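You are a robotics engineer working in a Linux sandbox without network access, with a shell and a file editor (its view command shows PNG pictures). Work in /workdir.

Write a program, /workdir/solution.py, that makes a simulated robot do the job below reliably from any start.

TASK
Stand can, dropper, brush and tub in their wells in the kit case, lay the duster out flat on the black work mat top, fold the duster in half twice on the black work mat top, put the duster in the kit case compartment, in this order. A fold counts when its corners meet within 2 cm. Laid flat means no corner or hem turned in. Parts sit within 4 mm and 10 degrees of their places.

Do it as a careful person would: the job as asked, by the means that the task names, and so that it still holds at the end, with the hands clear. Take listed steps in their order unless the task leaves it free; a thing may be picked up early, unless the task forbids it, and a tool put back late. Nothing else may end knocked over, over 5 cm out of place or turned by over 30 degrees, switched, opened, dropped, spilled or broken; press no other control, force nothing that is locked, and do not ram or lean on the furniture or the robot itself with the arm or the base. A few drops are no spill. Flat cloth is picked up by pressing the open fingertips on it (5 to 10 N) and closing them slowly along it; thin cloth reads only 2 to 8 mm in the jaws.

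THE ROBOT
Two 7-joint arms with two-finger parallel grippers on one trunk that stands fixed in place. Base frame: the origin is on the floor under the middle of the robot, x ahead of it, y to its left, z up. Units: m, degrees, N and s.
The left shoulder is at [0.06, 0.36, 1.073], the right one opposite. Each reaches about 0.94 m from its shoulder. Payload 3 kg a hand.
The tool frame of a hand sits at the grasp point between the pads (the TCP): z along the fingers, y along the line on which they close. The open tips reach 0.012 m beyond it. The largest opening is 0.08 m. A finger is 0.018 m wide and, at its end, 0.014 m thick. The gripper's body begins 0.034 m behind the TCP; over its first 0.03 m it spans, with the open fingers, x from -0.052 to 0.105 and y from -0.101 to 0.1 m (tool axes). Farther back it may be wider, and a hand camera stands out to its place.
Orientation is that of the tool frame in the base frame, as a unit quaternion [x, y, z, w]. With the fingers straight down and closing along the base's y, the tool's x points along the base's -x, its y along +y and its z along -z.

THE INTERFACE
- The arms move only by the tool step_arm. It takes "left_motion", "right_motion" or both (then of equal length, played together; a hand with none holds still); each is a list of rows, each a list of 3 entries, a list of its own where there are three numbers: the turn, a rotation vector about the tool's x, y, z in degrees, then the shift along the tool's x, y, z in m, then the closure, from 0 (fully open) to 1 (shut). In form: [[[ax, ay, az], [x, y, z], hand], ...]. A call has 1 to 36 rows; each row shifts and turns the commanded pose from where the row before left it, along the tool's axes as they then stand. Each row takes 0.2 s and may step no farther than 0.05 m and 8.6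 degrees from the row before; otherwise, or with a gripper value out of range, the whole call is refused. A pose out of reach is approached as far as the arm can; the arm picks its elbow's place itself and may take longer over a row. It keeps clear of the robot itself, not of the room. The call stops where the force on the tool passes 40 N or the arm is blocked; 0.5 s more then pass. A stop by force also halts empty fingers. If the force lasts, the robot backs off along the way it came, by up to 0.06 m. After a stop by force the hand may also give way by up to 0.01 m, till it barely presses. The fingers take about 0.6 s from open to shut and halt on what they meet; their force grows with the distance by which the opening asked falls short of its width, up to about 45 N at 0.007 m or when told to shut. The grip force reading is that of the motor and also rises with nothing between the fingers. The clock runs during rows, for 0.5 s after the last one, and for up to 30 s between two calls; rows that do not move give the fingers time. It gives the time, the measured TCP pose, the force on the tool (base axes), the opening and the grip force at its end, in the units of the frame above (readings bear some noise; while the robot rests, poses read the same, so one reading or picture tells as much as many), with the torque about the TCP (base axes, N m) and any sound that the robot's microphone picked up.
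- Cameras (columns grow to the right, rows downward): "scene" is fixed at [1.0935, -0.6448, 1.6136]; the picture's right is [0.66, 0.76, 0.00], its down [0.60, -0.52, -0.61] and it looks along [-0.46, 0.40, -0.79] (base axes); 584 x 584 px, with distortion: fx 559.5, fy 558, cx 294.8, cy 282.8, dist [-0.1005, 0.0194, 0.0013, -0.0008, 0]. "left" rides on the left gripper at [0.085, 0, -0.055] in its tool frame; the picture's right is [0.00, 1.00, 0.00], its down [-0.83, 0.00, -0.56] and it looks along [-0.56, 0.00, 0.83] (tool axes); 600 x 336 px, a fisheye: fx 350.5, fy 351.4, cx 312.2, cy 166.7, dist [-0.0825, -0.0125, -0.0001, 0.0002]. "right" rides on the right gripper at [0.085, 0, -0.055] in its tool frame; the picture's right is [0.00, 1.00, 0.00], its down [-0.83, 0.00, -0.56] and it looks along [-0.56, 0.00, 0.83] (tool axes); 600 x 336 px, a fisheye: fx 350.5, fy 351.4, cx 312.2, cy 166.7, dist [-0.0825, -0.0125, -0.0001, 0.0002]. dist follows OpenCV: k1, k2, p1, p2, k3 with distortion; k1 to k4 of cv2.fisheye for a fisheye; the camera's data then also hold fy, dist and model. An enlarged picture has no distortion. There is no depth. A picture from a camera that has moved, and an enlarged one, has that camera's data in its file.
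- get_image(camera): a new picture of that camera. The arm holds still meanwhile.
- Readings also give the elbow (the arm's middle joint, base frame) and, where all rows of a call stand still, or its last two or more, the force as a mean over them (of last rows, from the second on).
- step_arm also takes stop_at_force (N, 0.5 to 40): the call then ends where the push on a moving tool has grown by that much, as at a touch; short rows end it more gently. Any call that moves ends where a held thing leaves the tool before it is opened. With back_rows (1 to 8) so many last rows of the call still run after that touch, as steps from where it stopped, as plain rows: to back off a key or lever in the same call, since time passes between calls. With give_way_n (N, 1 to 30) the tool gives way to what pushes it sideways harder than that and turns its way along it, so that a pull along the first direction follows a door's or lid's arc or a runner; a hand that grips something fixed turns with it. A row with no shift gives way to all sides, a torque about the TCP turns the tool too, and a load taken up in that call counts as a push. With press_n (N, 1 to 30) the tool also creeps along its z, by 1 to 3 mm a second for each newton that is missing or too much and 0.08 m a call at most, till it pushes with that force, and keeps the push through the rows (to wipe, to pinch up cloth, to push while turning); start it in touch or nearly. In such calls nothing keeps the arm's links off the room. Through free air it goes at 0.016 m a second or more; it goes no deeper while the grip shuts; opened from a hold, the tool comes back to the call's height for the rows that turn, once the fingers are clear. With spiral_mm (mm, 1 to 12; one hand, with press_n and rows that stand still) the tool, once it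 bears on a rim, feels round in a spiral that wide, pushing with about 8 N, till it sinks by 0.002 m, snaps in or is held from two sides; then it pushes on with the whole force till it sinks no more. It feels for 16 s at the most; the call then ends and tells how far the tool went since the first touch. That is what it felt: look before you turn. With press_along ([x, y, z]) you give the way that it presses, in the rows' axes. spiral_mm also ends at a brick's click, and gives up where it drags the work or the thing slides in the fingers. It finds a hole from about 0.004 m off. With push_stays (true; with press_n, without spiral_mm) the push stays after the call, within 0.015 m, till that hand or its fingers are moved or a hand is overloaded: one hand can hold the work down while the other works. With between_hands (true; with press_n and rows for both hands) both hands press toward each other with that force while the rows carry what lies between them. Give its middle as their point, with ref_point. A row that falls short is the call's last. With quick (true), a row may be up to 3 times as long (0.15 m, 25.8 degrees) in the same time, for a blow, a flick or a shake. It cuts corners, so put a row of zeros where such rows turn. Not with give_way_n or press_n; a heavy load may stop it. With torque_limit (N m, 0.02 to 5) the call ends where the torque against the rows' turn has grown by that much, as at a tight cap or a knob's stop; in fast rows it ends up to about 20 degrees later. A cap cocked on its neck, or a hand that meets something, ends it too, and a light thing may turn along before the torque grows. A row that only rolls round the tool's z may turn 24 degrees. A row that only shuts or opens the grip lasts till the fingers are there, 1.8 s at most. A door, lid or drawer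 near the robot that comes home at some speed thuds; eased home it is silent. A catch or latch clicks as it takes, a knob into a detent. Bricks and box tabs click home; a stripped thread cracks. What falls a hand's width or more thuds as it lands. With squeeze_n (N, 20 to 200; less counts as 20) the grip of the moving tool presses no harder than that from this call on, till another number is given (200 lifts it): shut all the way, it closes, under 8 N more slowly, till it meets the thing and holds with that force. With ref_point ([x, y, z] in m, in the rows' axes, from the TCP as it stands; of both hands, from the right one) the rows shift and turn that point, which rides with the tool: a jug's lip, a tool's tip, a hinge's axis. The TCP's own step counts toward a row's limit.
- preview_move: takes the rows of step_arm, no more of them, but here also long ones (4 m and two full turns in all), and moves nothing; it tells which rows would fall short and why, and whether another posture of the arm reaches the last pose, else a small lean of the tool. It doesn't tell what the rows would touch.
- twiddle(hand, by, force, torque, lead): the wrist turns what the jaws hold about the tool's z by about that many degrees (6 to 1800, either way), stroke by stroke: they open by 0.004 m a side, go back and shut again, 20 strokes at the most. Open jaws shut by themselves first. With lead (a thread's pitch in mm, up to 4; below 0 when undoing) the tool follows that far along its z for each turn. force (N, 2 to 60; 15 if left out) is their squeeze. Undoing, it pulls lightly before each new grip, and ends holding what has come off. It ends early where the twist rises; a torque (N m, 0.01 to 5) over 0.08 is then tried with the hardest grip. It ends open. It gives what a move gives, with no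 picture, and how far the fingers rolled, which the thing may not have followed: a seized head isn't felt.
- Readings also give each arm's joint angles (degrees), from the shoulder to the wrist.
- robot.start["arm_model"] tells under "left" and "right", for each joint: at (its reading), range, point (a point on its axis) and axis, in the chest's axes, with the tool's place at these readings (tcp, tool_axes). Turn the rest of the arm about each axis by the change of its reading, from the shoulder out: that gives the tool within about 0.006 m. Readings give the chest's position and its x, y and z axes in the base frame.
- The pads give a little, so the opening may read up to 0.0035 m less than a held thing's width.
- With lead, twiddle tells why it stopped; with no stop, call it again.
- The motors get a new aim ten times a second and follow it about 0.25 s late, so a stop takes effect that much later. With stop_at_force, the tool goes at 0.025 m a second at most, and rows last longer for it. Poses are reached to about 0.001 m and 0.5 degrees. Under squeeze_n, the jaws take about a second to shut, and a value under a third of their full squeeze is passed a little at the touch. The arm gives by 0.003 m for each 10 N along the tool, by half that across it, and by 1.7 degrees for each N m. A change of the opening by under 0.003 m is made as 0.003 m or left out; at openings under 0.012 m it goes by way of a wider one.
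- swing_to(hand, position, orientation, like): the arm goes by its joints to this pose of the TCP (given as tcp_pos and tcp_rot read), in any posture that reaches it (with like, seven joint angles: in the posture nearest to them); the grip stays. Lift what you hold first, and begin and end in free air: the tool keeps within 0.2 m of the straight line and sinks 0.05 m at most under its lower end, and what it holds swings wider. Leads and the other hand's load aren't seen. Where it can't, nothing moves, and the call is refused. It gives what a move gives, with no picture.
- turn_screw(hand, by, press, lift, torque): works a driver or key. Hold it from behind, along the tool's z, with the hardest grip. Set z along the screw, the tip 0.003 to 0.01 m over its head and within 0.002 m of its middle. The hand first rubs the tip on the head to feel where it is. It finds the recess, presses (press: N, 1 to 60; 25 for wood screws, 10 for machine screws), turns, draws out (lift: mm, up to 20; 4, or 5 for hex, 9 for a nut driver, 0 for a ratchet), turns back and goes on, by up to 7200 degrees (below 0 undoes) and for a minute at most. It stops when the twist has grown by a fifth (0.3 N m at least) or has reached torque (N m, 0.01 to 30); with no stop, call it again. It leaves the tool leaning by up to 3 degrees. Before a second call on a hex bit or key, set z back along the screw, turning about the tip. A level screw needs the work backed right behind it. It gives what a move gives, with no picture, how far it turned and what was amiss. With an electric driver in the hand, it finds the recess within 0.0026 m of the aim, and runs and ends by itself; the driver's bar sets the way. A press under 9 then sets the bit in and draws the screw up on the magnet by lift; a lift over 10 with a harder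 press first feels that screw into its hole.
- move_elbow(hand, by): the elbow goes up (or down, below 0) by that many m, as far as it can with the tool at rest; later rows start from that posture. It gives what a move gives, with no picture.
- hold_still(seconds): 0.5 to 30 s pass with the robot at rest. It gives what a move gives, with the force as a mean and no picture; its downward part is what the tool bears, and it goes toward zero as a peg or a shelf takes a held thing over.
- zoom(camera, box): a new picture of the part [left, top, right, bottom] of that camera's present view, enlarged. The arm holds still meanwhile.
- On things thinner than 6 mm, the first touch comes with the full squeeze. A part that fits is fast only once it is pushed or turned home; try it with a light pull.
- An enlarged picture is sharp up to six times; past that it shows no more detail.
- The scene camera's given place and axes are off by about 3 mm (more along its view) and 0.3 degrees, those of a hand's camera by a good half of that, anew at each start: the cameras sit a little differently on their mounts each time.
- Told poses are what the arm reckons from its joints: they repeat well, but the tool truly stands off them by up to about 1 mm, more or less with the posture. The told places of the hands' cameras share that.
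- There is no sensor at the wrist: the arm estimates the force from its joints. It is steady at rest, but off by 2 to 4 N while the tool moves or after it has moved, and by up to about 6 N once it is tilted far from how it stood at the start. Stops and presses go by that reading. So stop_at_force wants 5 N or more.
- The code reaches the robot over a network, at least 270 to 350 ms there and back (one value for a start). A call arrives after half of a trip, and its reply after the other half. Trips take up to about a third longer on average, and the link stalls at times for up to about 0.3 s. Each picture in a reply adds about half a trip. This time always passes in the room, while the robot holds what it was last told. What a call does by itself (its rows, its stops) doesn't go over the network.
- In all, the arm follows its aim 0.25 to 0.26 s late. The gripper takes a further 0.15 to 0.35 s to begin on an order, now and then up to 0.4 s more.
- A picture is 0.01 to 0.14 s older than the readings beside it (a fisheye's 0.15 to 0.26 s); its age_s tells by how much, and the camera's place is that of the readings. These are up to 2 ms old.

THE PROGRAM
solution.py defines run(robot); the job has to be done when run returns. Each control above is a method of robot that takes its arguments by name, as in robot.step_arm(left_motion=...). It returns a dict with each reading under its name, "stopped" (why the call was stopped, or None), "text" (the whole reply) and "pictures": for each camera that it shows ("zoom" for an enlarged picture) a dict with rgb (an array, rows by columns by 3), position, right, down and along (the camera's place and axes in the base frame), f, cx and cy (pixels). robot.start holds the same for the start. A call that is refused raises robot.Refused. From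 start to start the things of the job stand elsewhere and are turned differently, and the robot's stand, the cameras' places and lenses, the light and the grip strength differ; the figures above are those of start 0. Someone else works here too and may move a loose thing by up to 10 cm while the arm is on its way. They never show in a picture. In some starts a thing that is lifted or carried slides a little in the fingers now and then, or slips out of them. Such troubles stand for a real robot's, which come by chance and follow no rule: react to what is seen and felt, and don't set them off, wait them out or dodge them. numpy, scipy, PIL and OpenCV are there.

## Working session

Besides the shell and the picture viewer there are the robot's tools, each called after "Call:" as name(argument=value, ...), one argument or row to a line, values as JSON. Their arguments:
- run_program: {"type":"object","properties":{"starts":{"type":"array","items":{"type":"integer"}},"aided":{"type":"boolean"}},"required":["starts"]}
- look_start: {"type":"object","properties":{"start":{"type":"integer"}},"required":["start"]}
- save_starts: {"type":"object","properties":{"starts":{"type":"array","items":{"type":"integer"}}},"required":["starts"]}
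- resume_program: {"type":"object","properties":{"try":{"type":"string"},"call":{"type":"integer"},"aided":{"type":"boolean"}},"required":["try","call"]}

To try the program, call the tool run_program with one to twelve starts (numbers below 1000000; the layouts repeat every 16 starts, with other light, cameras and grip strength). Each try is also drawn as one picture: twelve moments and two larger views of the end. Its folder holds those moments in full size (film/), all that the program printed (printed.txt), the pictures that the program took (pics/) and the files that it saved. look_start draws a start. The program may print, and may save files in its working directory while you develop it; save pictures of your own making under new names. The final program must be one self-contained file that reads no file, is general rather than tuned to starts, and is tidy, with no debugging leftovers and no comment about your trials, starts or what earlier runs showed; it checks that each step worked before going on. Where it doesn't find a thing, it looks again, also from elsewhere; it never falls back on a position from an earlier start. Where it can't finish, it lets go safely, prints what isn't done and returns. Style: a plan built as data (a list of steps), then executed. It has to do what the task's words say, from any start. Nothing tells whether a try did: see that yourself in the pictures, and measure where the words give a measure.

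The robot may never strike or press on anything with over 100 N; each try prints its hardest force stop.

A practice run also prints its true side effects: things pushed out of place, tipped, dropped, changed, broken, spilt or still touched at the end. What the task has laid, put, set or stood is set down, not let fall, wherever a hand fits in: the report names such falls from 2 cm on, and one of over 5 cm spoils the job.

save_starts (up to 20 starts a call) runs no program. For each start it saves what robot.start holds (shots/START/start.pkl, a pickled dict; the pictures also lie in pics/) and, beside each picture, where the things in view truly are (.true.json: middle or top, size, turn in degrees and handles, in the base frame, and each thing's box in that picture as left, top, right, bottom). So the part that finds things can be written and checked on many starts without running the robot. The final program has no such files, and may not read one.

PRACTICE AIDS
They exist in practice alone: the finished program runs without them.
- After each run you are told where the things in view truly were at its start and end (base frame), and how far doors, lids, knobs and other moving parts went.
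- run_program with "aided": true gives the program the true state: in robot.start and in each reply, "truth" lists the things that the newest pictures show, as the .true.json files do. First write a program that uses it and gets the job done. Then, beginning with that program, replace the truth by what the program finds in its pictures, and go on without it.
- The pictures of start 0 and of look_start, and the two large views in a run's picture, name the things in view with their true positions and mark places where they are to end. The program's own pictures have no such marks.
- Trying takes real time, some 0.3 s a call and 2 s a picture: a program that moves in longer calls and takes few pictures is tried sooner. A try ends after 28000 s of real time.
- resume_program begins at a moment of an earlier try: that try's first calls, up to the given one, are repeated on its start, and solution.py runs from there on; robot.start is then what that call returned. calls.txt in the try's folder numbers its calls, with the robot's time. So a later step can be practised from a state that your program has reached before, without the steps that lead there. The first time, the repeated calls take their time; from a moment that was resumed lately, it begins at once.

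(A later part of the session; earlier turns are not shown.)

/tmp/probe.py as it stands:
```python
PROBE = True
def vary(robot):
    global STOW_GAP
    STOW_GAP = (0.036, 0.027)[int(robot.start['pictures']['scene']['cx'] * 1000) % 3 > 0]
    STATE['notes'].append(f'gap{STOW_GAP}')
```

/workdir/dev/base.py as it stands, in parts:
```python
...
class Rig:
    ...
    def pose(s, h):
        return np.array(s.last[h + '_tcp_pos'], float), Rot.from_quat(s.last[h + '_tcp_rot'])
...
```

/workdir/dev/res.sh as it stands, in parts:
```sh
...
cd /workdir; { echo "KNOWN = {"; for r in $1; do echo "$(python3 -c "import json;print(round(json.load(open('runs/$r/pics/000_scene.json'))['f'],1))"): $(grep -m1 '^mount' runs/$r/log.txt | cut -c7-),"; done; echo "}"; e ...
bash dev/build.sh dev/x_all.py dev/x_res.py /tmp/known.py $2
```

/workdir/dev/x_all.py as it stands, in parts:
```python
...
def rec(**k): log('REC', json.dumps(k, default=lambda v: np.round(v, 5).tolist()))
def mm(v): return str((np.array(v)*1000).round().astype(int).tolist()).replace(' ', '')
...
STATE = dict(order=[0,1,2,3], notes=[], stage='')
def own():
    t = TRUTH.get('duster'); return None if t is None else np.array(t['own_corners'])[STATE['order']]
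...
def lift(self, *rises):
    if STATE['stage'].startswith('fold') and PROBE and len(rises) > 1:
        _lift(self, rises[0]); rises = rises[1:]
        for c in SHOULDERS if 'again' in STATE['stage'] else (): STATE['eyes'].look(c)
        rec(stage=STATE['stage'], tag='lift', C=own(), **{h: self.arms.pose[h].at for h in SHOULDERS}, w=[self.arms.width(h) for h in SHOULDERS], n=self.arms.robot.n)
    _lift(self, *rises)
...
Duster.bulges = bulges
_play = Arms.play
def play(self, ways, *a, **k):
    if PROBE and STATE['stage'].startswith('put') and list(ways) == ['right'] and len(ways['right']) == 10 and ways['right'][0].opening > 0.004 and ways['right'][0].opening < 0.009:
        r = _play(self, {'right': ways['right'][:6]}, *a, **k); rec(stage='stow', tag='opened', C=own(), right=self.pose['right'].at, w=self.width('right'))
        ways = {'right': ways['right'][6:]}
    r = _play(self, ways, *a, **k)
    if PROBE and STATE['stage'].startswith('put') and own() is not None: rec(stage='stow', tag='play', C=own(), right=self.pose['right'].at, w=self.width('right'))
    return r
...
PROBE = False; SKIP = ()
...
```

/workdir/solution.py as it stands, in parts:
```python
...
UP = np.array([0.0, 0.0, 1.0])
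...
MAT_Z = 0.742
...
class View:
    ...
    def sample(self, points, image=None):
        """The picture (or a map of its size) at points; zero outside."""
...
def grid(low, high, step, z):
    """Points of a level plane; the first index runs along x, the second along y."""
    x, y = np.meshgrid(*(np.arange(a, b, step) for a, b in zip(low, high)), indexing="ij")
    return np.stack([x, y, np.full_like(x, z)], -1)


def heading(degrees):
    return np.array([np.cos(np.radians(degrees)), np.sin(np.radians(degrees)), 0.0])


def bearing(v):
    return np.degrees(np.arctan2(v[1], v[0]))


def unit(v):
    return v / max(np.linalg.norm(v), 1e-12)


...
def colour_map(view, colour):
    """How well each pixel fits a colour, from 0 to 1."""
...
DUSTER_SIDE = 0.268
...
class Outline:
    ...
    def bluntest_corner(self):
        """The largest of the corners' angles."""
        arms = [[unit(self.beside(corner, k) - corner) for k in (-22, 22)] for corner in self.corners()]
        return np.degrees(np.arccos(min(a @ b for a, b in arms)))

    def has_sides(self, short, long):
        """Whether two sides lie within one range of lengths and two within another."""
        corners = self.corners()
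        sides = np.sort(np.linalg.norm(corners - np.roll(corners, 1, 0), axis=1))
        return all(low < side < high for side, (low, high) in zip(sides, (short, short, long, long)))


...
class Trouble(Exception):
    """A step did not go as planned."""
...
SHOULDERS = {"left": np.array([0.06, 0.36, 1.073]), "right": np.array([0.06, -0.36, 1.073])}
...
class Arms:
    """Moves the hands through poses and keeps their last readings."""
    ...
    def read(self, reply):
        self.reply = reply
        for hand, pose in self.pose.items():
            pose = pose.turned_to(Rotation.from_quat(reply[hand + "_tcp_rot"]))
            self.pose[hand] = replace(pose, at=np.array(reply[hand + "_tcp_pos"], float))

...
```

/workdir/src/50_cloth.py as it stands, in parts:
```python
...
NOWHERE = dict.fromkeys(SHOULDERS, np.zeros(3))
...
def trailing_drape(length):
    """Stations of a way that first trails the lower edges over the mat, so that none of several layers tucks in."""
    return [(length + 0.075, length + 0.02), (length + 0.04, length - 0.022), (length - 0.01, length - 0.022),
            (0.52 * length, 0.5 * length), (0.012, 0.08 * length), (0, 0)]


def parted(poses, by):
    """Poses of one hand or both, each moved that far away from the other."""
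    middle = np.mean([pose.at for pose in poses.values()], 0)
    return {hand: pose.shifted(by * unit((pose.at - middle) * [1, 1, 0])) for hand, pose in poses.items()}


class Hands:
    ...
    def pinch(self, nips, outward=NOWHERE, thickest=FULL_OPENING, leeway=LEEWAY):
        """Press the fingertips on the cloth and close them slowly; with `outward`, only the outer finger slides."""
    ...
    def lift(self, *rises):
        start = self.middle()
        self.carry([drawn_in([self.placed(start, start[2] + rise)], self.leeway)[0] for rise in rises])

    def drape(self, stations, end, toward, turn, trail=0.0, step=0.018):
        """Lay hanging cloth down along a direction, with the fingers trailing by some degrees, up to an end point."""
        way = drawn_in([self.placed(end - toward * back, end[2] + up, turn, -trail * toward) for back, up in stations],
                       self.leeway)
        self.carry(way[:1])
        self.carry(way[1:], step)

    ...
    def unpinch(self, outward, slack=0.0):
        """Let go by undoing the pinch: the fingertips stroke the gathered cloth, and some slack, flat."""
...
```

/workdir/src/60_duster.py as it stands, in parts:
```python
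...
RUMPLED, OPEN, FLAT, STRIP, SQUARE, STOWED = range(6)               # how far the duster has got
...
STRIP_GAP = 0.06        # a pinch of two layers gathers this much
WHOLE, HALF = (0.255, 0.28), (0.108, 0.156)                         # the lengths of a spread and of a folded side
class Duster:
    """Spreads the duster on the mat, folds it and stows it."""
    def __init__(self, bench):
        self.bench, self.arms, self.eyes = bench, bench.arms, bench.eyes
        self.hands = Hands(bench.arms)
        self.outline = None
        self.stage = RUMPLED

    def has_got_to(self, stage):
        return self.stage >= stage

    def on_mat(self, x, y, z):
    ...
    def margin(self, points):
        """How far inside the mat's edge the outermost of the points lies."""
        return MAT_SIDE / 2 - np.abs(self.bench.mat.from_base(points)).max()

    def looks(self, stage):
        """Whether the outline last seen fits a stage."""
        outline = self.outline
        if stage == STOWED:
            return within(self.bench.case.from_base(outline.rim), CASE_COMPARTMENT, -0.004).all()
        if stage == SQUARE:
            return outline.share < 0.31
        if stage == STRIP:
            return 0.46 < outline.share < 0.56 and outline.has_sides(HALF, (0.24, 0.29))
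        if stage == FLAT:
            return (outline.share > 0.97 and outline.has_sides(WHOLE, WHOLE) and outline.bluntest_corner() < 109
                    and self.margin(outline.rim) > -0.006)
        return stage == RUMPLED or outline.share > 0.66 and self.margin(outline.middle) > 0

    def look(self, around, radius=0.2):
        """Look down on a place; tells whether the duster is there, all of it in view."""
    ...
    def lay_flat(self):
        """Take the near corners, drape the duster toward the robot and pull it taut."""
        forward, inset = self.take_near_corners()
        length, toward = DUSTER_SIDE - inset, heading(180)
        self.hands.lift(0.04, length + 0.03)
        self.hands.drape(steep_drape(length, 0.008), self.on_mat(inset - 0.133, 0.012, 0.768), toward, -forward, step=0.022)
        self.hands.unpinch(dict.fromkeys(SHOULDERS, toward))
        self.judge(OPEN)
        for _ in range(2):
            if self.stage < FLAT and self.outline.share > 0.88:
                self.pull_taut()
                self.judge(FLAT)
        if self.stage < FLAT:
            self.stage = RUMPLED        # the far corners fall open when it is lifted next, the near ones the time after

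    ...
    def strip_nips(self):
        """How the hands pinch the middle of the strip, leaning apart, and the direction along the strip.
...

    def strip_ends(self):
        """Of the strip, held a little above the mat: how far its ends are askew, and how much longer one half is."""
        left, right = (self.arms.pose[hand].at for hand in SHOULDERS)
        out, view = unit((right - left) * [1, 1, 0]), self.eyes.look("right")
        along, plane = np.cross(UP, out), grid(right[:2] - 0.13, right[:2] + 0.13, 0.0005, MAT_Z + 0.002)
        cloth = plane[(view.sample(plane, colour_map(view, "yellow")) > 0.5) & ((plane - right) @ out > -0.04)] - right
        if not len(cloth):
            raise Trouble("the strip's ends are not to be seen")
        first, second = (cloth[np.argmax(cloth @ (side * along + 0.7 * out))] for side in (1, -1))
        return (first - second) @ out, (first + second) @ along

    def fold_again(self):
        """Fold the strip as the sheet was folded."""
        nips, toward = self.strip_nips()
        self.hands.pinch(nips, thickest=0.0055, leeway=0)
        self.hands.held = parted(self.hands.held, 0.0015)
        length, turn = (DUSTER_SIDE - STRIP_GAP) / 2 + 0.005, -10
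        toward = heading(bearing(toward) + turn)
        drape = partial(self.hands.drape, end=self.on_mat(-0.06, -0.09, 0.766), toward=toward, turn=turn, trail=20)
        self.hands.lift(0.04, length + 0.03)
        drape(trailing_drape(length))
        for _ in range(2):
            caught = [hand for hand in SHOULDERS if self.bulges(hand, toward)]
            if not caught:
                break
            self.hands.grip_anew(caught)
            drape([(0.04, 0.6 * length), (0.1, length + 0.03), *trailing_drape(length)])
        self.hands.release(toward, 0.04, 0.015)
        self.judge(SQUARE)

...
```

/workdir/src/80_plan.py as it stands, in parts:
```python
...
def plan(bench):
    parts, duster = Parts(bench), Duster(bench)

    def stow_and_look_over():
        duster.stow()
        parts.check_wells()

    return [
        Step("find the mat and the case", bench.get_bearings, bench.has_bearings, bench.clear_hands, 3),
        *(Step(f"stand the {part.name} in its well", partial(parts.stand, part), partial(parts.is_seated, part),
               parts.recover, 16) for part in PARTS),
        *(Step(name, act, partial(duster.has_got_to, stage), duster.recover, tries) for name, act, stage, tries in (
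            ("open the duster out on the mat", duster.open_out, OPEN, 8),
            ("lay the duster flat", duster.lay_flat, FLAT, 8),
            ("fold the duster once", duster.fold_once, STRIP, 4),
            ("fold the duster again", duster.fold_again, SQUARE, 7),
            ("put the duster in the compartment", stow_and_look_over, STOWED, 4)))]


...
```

Call:
resume_program(
  try="088_start213",
  call=140,
  aided=true,
)

```text
start 213: the program ran to its end; ended at 393 s after 48 calls; force stops 1, the hardest at 40 N; side effects: none; picture: runs/100_start213/film.png
truly, at the start (base frame, m): spray can middle [0.881, -0.376, 0.794], turned 160.0 degrees; oil dropper middle [0.586, -0.354, 0.777], turned 40.0 degrees; dusting brush middle [0.667, -0.329, 0.786], turned -104.0 degrees; swab tub middle [0.732, -0.362, 0.779], turned -95.0 degrees; duster middle [0.668, 0.14, 0.756], its own corners [[0.582, 0.23, 0.746], [0.566, 0.047, 0.745], [0.776, 0.052, 0.745], [0.774, 0.233, 0.745]], 54% lying open; black work mat top top [0.73, -0.145, 0.742], turned -90.0 degrees; kit case compartment top [0.675, -0.517, 0.744], turned -90.0 degrees; rag dish middle [0.67, 0.14, 0.751], turned -89.0 degrees; kit case middle [0.71, -0.517, 0.757], turned -90.0 degrees; new battery middle [0.62, 0.288, 0.771], turned -82.0 degrees; thick lens middle [0.718, 0.36, 0.85], turned -90.0 degrees; reflector cup middle [0.718, 0.36, 0.833], turned -90.0 degrees; lantern head middle [0.718, 0.36, 0.825], turned -90.0 degrees
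truly, at the end (base frame, m): spray can middle [0.8, -0.445, 0.798], turned 160.0 degrees; oil dropper middle [0.8, -0.491, 0.781], turned 100.0 degrees; dusting brush middle [0.8, -0.532, 0.789], turned -63.0 degrees; swab tub middle [0.799, -0.584, 0.783], turned -46.0 degrees; duster middle [0.665, -0.201, 0.747], its own corners [[0.756, -0.174, 0.746], [0.751, -0.184, 0.743], [0.75, -0.171, 0.744], [0.751, -0.172, 0.745]], 27% lying open; black work mat top top [0.73, -0.145, 0.742], turned -90.0 degrees; kit case compartment top [0.675, -0.517, 0.744], turned -90.0 degrees; new battery middle [0.62, 0.288, 0.771], turned -82.0 degrees; thick lens middle [0.718, 0.36, 0.85], turned -90.0 degrees; reflector cup middle [0.718, 0.36, 0.833], turned -90.0 degrees; lantern head middle [0.718, 0.36, 0.825], turned -90.0 degrees; rag dish middle [0.67, 0.14, 0.751], turned -89.0 degrees; lantern body middle [0.718, 0.36, 0.769], turned -90.0 degrees
w 3.2/4.2 h0 S 5.1 dt 0.0 (true 2, span 212) h0.012 S 0.3 dt 3.0 (true -1, span 209) h0.024 S 2.9 dt 2.6 (true 1, span 209) -> 3 0.49 [129,267,129,263] f1 [7,2][2,0]
w 3.8/4.2 h0 S 3.0 dt -2.8 (true -4, span 211) h0.012 S 5.4 dt -3.4 (true -2, span 209) h0.024 S 9.0 dt -4.5 (true 3, span 206) -> 0 0.432 [129,238,129,236] f1 [4,3][1,-1]
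f1 [7,2][2,0] f1 [4,3][1,-1] 15 f2 13 [[-2,3],[-3,3],[2,-9],[3,3]]
```

```bash
cd /workdir; cut -c1-260 runs/100_start213/log.txt | grep -v "^REC" | sed -E 's/J\[[^]]*\]//g; s/press_along=\[[^]]*\]//' | head -60; python3 - <<'E'
import glob,cv2,numpy as np
fs=sorted(glob.glob('/workdir/runs/100_start213/pics/*_right.png')); print(fs)
zs=sorted(glob.glob('/workdir/runs/100_start213/pics/*_zoom.png')); print([z[-12:] for z in zs])
ims=[cv2.resize(cv2.imread(f),(450,252)) for f in fs[-7:-1]]
top=np.vstack([np.hstack(ims[:3]),np.hstack(ims[3:6])])
z=np.hstack([cv2.resize(cv2.imread(f),(225,225)) for f in zs[-6:]])
cv2.imwrite('/tmp/m.png',np.vstack([top,z]))
E
```

```text
#1 zoom camera=right,box=[176, 18, 445, 287]
#2 t=270.5 real=10 r9   | r [0.761,-0.1578,0.8402] F[-1.0,-1.2,1.1] w0.0794 g0.1  R0.22 T-0.19
#3 zoom camera=right,box=[187, 8, 434, 255]
#4 t=277.6 real=20 l28,r28   | l [0.6397,-0.1178,0.783] F[0.3,2.1,0.0] w0.0605 g0.2  R0.15 T0.25 | r [0.7497,-0.1567,0.7821] F[-1.4,-0.1,0.3] w0.0592 g0.0  R0.14 T0.24
#5 t=279.3 real=24 l4,r4,stop_at_force=7   | l [0.64,-0.1181,0.7605] F[-0.9,2.1,-0.5] w0.0605 g0.0  R0.03 T0.25 | r [0.7496,-0.1559,0.7614] F[1.2,-0.7,-0.9] w0.0592 g0.1  R0.15 T0.17
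#6 t=286.9 real=58 l18,r18,press_n=7,   | l [0.6413,-0.119,0.7589] F[3.1,1.1,6.2] w0.0032 g27.8  R-0.06 T0.30 | r [0.751,-0.1563,0.7583] F[-1.5,0.1,6.7] w0.0042 
#7 get_image camera=right
#8 t=288.6 real=69 l1,r1   | l [0.6291,-0.1138,0.7669] F[1.5,1.3,-0.2] w0.0032 g27.9  R0.06 T0.41 | r [0.7383,-0.1525,0.7661] F[-3.0,0.4,0.8] w0.0042 g28.4  R0.2 T0.31
#9 get_image camera=right
#10 t=290.2 real=77 l1,r1   | l [0.63,-0.1146,0.7703] F[1.9,1.6,-0.9] w0.0032 g27.5  R-0.2 T0.38 | r [0.7395,-0.1518,0.771] F[-1.6,-0.1,0.0] w0.0042 g28.4  R-0.04 T0.25
#11 get_image camera=right
#12 t=291.9 real=87 l2,r2   | l [0.63,-0.1154,0.7611] F[2.1,1.7,0.1] w0.0032 g27.9  R-0.2 T0.21 | r [0.7397,-0.1514,0.7611] F[-2.2,-1.2,-0.5] w0.0042 g27.8  R-0.04 T0.24
#13 t=298.9 real=120 l14,r14,press_n=6,   | l [0.63,-0.1163,0.7588] F[-0.3,1.9,5.8] w0.0794 g0.0  R-0.09 T0.06 | r [0.7414,-0.1521,0.7577] F[-1.5,-0.2,6.3] w0.079
#14 t=300.8 real=127 l4,r4   | l [0.6061,-0.1068,0.855] F[0.0,2.3,0.7] w0.0794 g0.1  R-0.2 T0.32 | r [0.7641,-0.1583,0.854] F[-1.1,-0.2,-1.0] w0.0794 g0.0  R-0.17 T0.23
#15 t=307.6 real=136 l27,r27   | l [0.5212,0.2498,1.0399] F[-0.2,1.1,0.1] w0.0395 g0.0  R0.0 T0.02 | r [0.5411,-0.1452,1.1289] F[1.0,0.7,-1.3] w0.0413 g0.0  R-0.22 T-0.03
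#16 zoom camera=right,box=[178, 18, 447, 288]
   JUDGE 3 3 0.49 102 {'name': 'duster', 'centre': [0.682, -0.127, 0.744], 'corners': [[0.702, -0.271, 0.745], [0.789, -0.019, 0.743], [0.662, 0.018, 0.754], [0.577, -0.232, 0.755]], 'top_z': 0.755, 'own_corners': [[0.789, -0.019, 0.743], [0.702, -0.271, 0.745
#17 t=310.9 real=140 r9   | r [0.7557,-0.1448,0.8409] F[0.1,-1.0,-0.7] w0.0801 g0.1  R0.15 T-0.21
#18 zoom camera=right,box=[184, 2, 431, 250]
#19 t=317.9 real=149 l28,r28   | l [0.6322,-0.1076,0.7829] F[-0.1,2.6,-0.5] w0.0605 g0.0  R-0.01 T0.22 | r [0.7419,-0.1461,0.7825] F[0.1,-1.5,-0.6] w0.0598 g0.0  R0.03 T0.24
#20 t=320.2 real=152 l4,r4,stop_at_force=7   | l [0.632,-0.1074,0.7608] F[-0.4,0.7,0.2] w0.0574 g0.0  R-0.01 T0.03 | r [0.7418,-0.1456,0.7612] F[-0.2,-1.0,0.9] w0.0598 g0.1  R0.02 T0.30
#21 t=331.3 real=189 l18,r18,press_n=7,   | l [0.6331,-0.1086,0.7588] F[1.7,1.3,7.1] w0.0038 g12.8  R-0.02 T0.22 | r [0.7424,-0.1443,0.7584] F[0.5,-1.0,7.0] w0
#22 get_image camera=right
#23 t=333.0 real=199 l1,r1   | l [0.6285,-0.1058,0.7662] F[0.6,1.4,-0.4] w0.0035 g11.8  R0.11 T0.26 | r [0.7378,-0.1435,0.7662] F[-2.6,-0.9,0.5] w0.0042 g25.8  R-0.12 T0.37
#24 get_image camera=right
#25 t=334.5 real=207 l1,r1   | l [0.6291,-0.1079,0.7704] F[2.3,0.8,0.9] w0.0035 g11.7  R0.11 T0.18 | r [0.7389,-0.1435,0.7716] F[-2.9,-0.3,0.8] w0.0042 g25.8  R-0.12 T0.21
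#26 get_image camera=right
#27 t=336.5 real=218 l3,r3   | l [0.6292,-0.1075,0.7626] F[1.4,1.4,2.3] w0.0035 g11.6  R0.11 T0.05 | r [0.7386,-0.1428,0.7607] F[0.7,0.8,1.6] w0.0042 g25.6  R-0.11 T0.05
#28 t=344.0 real=252 l14,r14,press_n=6, STOP row 7 (right hand): the force on the tool passed its limit at 40 N (the readings are from after the stop); the commanded pose is now the mea
    extra {'stops so far': '1, the hardest at 40 N'}
#29 t=346.2 real=255 l4,r4   | l [0.605,-0.1004,0.8585] F[0.5,1.5,0.2] w0.0788 g0.1  R-0.1 T0.13 | r [0.7634,-0.1507,0.8573] F[-1.4,0.6,-1.2] w0.0788 g0.0  R-0.08 T0.23
    extra {'stops so far': '1, the hardest at 40 N'}
#30 t=352.9 real=263 l27,r27   | l [0.5199,0.2495,1.0406] F[0.2,1.1,0.2] w0.0399 g0.0  R0.05 T-0.03 | r [0.5409,-0.1465,1.1284] F[0.5,-0.1,-0.2] w0.0399 g0.0  R0.15 T-0.14
    extra {'stops so far': '1, the hardest at 40 N'}
#31 zoom camera=right,box=[176, 16, 446, 286]
   JUDGE 3 0 0.432 105 {'name': 'duster', 'centre': [0.678, -0.124, 0.746], 'corners': [[0.706, -0.255, 0.745], [0.778, -0.028, 0.744], [0.651, 0.007, 0.754], [0.579, -0.218, 0.754]], 'top_z': 0.768, 'own_corners': [[0.778, -0.028, 0.744], [0.706, -0.255, 0.74
#32 t=356.1 real=268 r9   | r [0.7514,-0.1426,0.8393] F[-0.2,-0.8,-0.2] w0.0801 g0.0  R-0.07 T-0.06
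    extra {'stops so far': '1, the hardest at 40 N'}
#33 zoom camera=right,box=[187, 9, 435, 256]
#34 t=363.4 real=277 l29,r29   | l [0.6269,-0.1067,0.7824] F[0.3,1.0,0.4] w0.0609 g0.1  R0.01 T0.23 | r [0.7357,-0.1413,0.7821] F[-0.2,-0.4,-0.8] w0.0598 g0.1  R-0.05 T0.19
    extra {'stops so far': '1, the hardest at 40 N'}
#35 t=365.9 real=282 l4,r4,stop_at_force=7   | l [0.6277,-0.1065,0.761] F[-0.5,2.4,1.7] w0.0598 g0.1  R0.02 T0.21 | r [0.7364,-0.1412,0.7627] F[-0.8,-1.4,0.0] w0.0598 g0.0  R-0.06 T0.34
    extra {'stops so far': '1, the hardest at 40 N'}
#36 t=372.1 real=310 l18,r18,press_n=7,   | l [0.6287,-0.1065,0.7586] F[0.5,3.0,6.6] w0.0042 g24.1  R-0.13 T0.23 | r [0.7376,-0.1404,0.7584] F[-0.8,-0.6,8.1] w0.
    extra {'stops so far': '1, the hardest at 40 N'}
#37 t=374.1 real=320 l6,r6   | l [0.6274,-0.1063,0.8942] F[2.0,0.9,0.3] w0.0035 g21.0  R-0.15 T0.30 | r [0.7375,-0.1424,0.8928] F[-3.9,1.0,-1.6] w0.0042 g33.6  R0.15 T0.24
    extra {'stops so far': '1, the hardest at 40 N'}
#38 t=375.7 real=327 l4,r4   | l [0.6878,-0.0398,0.8955] F[3.3,-0.1,0.0] w0.0035 g20.5  R12.17 T0.23 | r [0.7923,-0.0916,0.8958] F[-3.7,0.6,-0.5] w0.0042 g34.3  R-12.3 T0.14
    extra {'stops so far': '1, the hardest at 40 N'}
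#39 t=379.6 real=355 l15,r15   | l [0.6042,-0.2016,0.7659] F[2.7,0.9,0.9] w0.0035 g21.0  R12.31 T0.21 | r [0.7066,-0.2561,0.7657] F[-3.0,-0.8,0.7] w0.0042 g33.9  R-12.36 T0.28
    extra {'stops so far': '1, the hardest at 40 N'}
#40 get_image camera=left
#41 get_image camera=right
#42 t=383.5 real=372 l11,r11   | l [0.5858,-0.2321,0.863] F[0.6,2.1,-0.1] w0.0399 g0.0  R12.34 T0.25 | r [0.6909,-0.2871,0.8662] F[-0.9,-0.9,-1.1] w0.0403 g0.2  R-12.34 T0.29
    extra {'stops so far': '1, the hardest at 40 N'}
#43 t=389.5 real=379 l26,r26   | l [0.5195,0.249,1.0404] F[-0.5,0.9,-0.5] w0.0399 g0.0  R0.26 T-0.29 | r [0.5391,-0.1459,1.1277] F[-0.2,0.7,-0.9] w0.0403 g0.0  R-0.15 T0.01
    extra {'stops so far': '1, the hardest at 40 N'}
#44 swing_to hand=right,position=[0.5391, -0.1459, 1.1277],orientation=[0.000999995500030375, 0.9999955000303749, -0.0019999910000549456, 0.0019999910000549456],like=[0, 0, 0, 120, 0, 60, -0.11459152082900122]
#45 zoom camera=right,box=[177, 17, 447, 286]
   JUDGE 4 4 0.246 122 {'name': 'duster', 'centre': [0.665, -0.201, 0.747], 'corners': [[0.686, -0.288, 0.755], [0.756, -0.174, 0.746], [0.632, -0.118, 0.743], [0.576, -0.22, 0.753]], 'top_z': 0.767, 'own_corners': [[0.756, -0.174, 0.746], [0.751, -0.184, 0.74
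['/workdir/runs/100_start213/pics/176_right.png', '/workdir/runs/100_start213/pics/184_right.png', '/workdir/runs/100_start213/pics/186_right.png', '/workdir/runs/100_start213/pics/188_right.png', '/workdir/runs/100_start213/pics/201_right.png', '/workdir/runs/100_start213/pics/203_right.png', '/workdir/runs/100_start213/pics/205_right.png', '/workdir/runs/100_start213/pics/222_right.png']
['173_zoom.png', '177_zoom.png', '179_zoom.png', '194_zoom.png', '196_zoom.png', '211_zoom.png', '213_zoom.png', '227_zoom.png']
```

View /tmp/m.png

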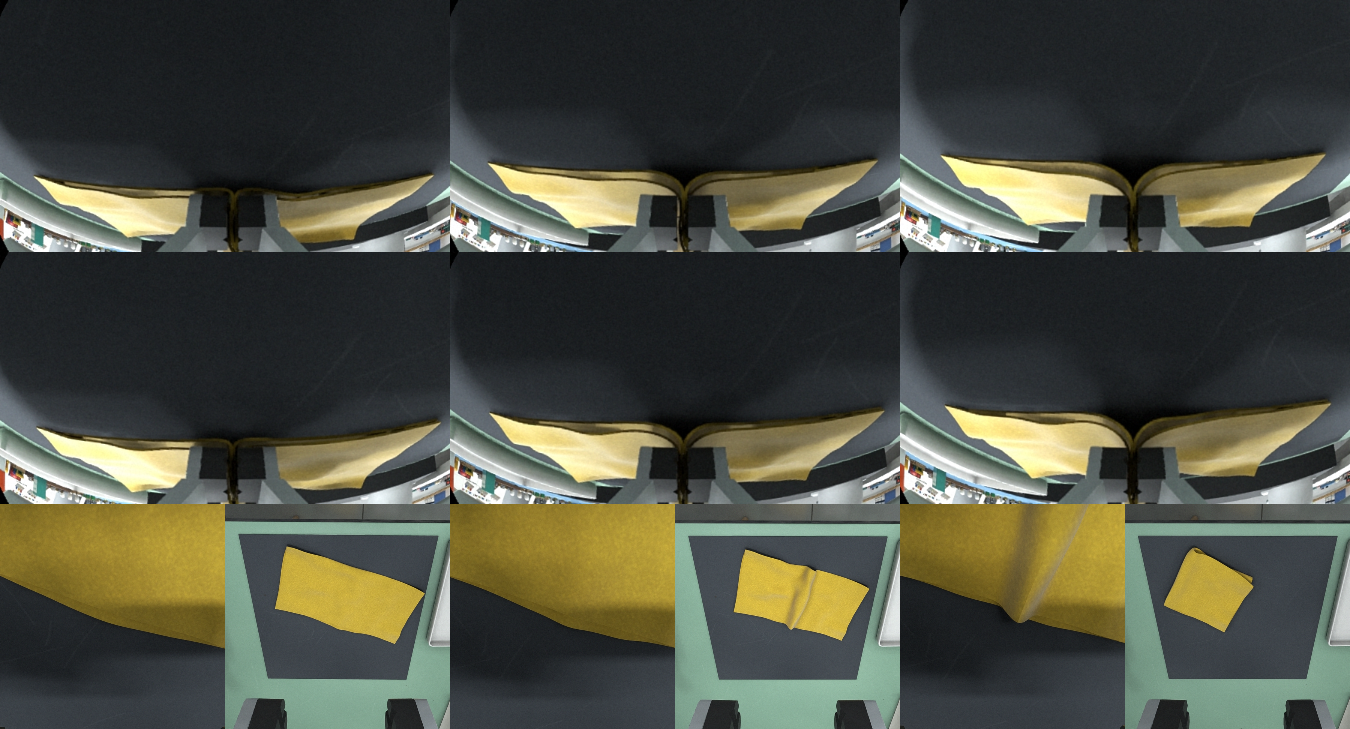

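```bash
cd /workdir; python3 - <<'E'
p='src/60_duster.py'; s=open(p).read()
a=s.index('    def strip_ends(self):'); b=s.index('    def fold_again(self):')
s=s[:a]+'''    def strip_ends(self):
        """How far the ends of the lifted strip are askew, by how much one half is longer, and how far apart they lie."""
        left, right = (self.arms.pose[hand].at for hand in SHOULDERS)
        out, view = unit((right - left) * [1, 1, 0]), self.eyes.look("right")
        along, plane = np.cross(UP, out), grid(right[:2] - 0.13, right[:2] + 0.13, 0.0005, MAT_Z + 0.002)
        cloth = plane[(view.sample(plane, colour_map(view, "yellow")) > 0.5) & ((plane - right) @ out > -0.04)] - right
        if not len(cloth):
            raise Trouble("the strip's ends are not to be seen")
        first, second = (cloth[np.argmax(cloth @ (side * along + 0.7 * out))] for side in (1, -1))
        return (first - second) @ out, (first + second) @ along, (first - second) @ along

    def take_strip(self):
        """Pinch the strip's middle and lift it a little; put it back if its corners would not meet."""
        nips, toward = self.strip_nips()
        self.hands.pinch(nips, thickest=0.0055, leeway=0)
        self.hands.held = parted(self.hands.held, 0.0015)
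        self.hands.lift(0.04)
        askew, longer, apart = self.strip_ends()
        if self.retakes < 3 and not (-0.013 < askew < 0.004 and -0.004 < longer < 0.018 and apart < 0.204):
            self.retakes += 1
            self.hands.unpinch(NOWHERE, slack=0.014)
            raise Trouble("the strip was not pinched on its middle line")
        return toward

'''+s[b:]
s=s.replace('''        nips, toward = self.strip_nips()
        self.hands.pinch(nips, thickest=0.0055, leeway=0)
        self.hands.held = parted(self.hands.held, 0.0015)
        length, turn = (DUSTER_SIDE - STRIP_GAP) / 2 + 0.005, -10
        toward = heading(bearing(toward) + turn)
''','''        length, turn = (DUSTER_SIDE - STRIP_GAP) / 2 + 0.005, -10
        toward = heading(bearing(self.take_strip()) + turn)
''')
s=s.replace('''        self.hands.lift(0.04, length + 0.03)
        drape(trailing_drape(length))''','''        self.hands.lift(length + 0.03)
        drape(trailing_drape(length))''')
s=s.replace('''        self.stage = RUMPLED

    def has_got''','''        self.stage = RUMPLED
        self.shaken_out = False     # whether every corner has hung free, so that none can still be turned in
        self.retakes = 0            # how often the strip was put back to be pinched anew

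    def has_got''')
s=s.replace('''            return 0.46 < outline.share < 0.56 and outline.has_sides(HALF, (0.24, 0.29))''','''            shortest = 0.2 if self.stage == STRIP else 0.24     # a pinch that was undone may leave a ridge
            return 1.9 * shortest < outline.share < 0.56 and outline.has_sides(HALF, (shortest, 0.29))''')
s=s.replace('''            return (outline.share > 0.97 and outline.has_sides(WHOLE, WHOLE) and outline.bluntest_corner() < 109
                    and self.margin(outline.rim) > -0.006)''','''            return (outline.share > 0.97 and outline.has_sides(WHOLE, WHOLE) and self.margin(outline.rim) > -0.006
                    and outline.bluntest_corner() < (132 if self.shaken_out and outline.share > 0.99 else 109))''')
s=s.replace('''            self.stage = RUMPLED        # the far corners fall open when it is lifted next, the near ones the time after''','''            # The far corners fall open when it is lifted next, the near ones the time after.
            self.stage, self.shaken_out = RUMPLED, True''')
open(p,'w').write(s)
p='src/80_plan.py'; s=open(p).read()
s=s.replace("duster.open_out, OPEN, 8","duster.open_out, OPEN, 7").replace("duster.lay_flat, FLAT, 8","duster.lay_flat, FLAT, 4")
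open(p,'w').write(s)
p='dev/x_all.py'; s=open(p).read()
s=s.replace("_play = Arms.play\n","""_se = Duster.strip_ends
def strip_ends(self):
    r = _se(self); STATE['notes'].append('S' + mm(r))
    if own() is not None: rec(stage=STATE['stage'], tag='lift', C=own(), **{h: self.arms.pose[h].at for h in SHOULDERS}, seen=r)
    return r
Duster.strip_ends = strip_ends
_play = Arms.play
""")
s=s.replace("if STATE['stage'].startswith('fold') and PROBE and len(rises) > 1:","if False:")
s=s.replace("if PROBE and STATE['stage'].startswith('put') and list(ways)","if False and STATE['stage'].startswith('put') and list(ways)")
open(p,'w').write(s)
E
echo "PROBE = True" > /tmp/probe.py; bash dev/build.sh dev/x_all.py /tmp/probe.py; sed -n '/def unpinch/,$p' src/50_cloth.py; sed -n '/def take_strip/,/def stow/p' src/60_duster.py; python3 -m pyflakes solution.py 2>/dev/null | head; python3 dev/mock2.py 1 2>&1 | tail -2; grep "^#28" runs/100_start213/log.txt | cut -c200-600
```

```text
    def unpinch(self, outward, slack=0.0):
        """Let go by undoing the pinch: the fingertips stroke the gathered cloth, and some slack, flat."""
        arms, nips = self.arms, {hand: self.nips[hand] for hand in self.held}
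        arms.play({hand: [arms.pose[hand].shifted(-0.008 * outward[hand]).raised_to(pose.at[2])]
                   for hand, pose in nips.items()}, step=0.005)
        ways = {}
        for hand, pose in nips.items():
            widest = pose.opening + slack + (0.012 if outward[hand].any() else 0.003)
            ways[hand] = [arms.pose[hand].opened(w).shifted(outward[hand] * w / 2)
                          for w in [0, 0, 0, *np.linspace(0.008, widest, 10), widest]]
        self.press(ways, 4 if any(outward[hand].any() for hand in nips) else 6)
        self.held = {}
        self.rise(nips)
    def take_strip(self):
        """Pinch the strip's middle and lift it a little; put it back if its corners would not meet."""
        nips, toward = self.strip_nips()
        self.hands.pinch(nips, thickest=0.0055, leeway=0)
        self.hands.held = parted(self.hands.held, 0.0015)
        self.hands.lift(0.04)
        askew, longer, apart = self.strip_ends()
        if self.retakes < 3 and not (-0.013 < askew < 0.004 and -0.004 < longer < 0.018 and apart < 0.204):
            self.retakes += 1
            self.hands.unpinch(NOWHERE, slack=0.014)
            raise Trouble("the strip was not pinched on its middle line")
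        return toward

    def fold_again(self):
        """Fold the strip as the sheet was folded."""
        length, turn = (DUSTER_SIDE - STRIP_GAP) / 2 + 0.005, -10
        toward = heading(bearing(self.take_strip()) + turn)
        drape = partial(self.hands.drape, end=self.on_mat(-0.06, -0.09, 0.766), toward=toward, turn=turn, trail=20)
        self.hands.lift(length + 0.03)
        drape(trailing_drape(length))
        for _ in range(2):
            caught = [hand for hand in SHOULDERS if self.bulges(hand, toward)]
            if not caught:
                break
            self.hands.grip_anew(caught)
            drape([(0.04, 0.6 * length), (0.1, length + 0.03), *trailing_drape(length)])
        self.hands.release(toward, 0.04, 0.015)
        self.judge(SQUARE)

    def stow(self):
  File "solution.py", line 508, in rim_near
Trouble: the duster's rim is not where it was
s are from after the stop); the commanded pose is now the measured one  | l [0.6291,-0.108,0.7587] F[-0.9,0.7,2.7] w0.0311 g0.1 J[49,54,-10,94,-4,13,29] R-0.04 T-0.00 | r [0.7402,-0.1431,0.7569] F[-1.2,0.8,0.5] w0.0318 g0.1 J[-6,78,43,50,-29,82,-135] R0.0 T0.08
```

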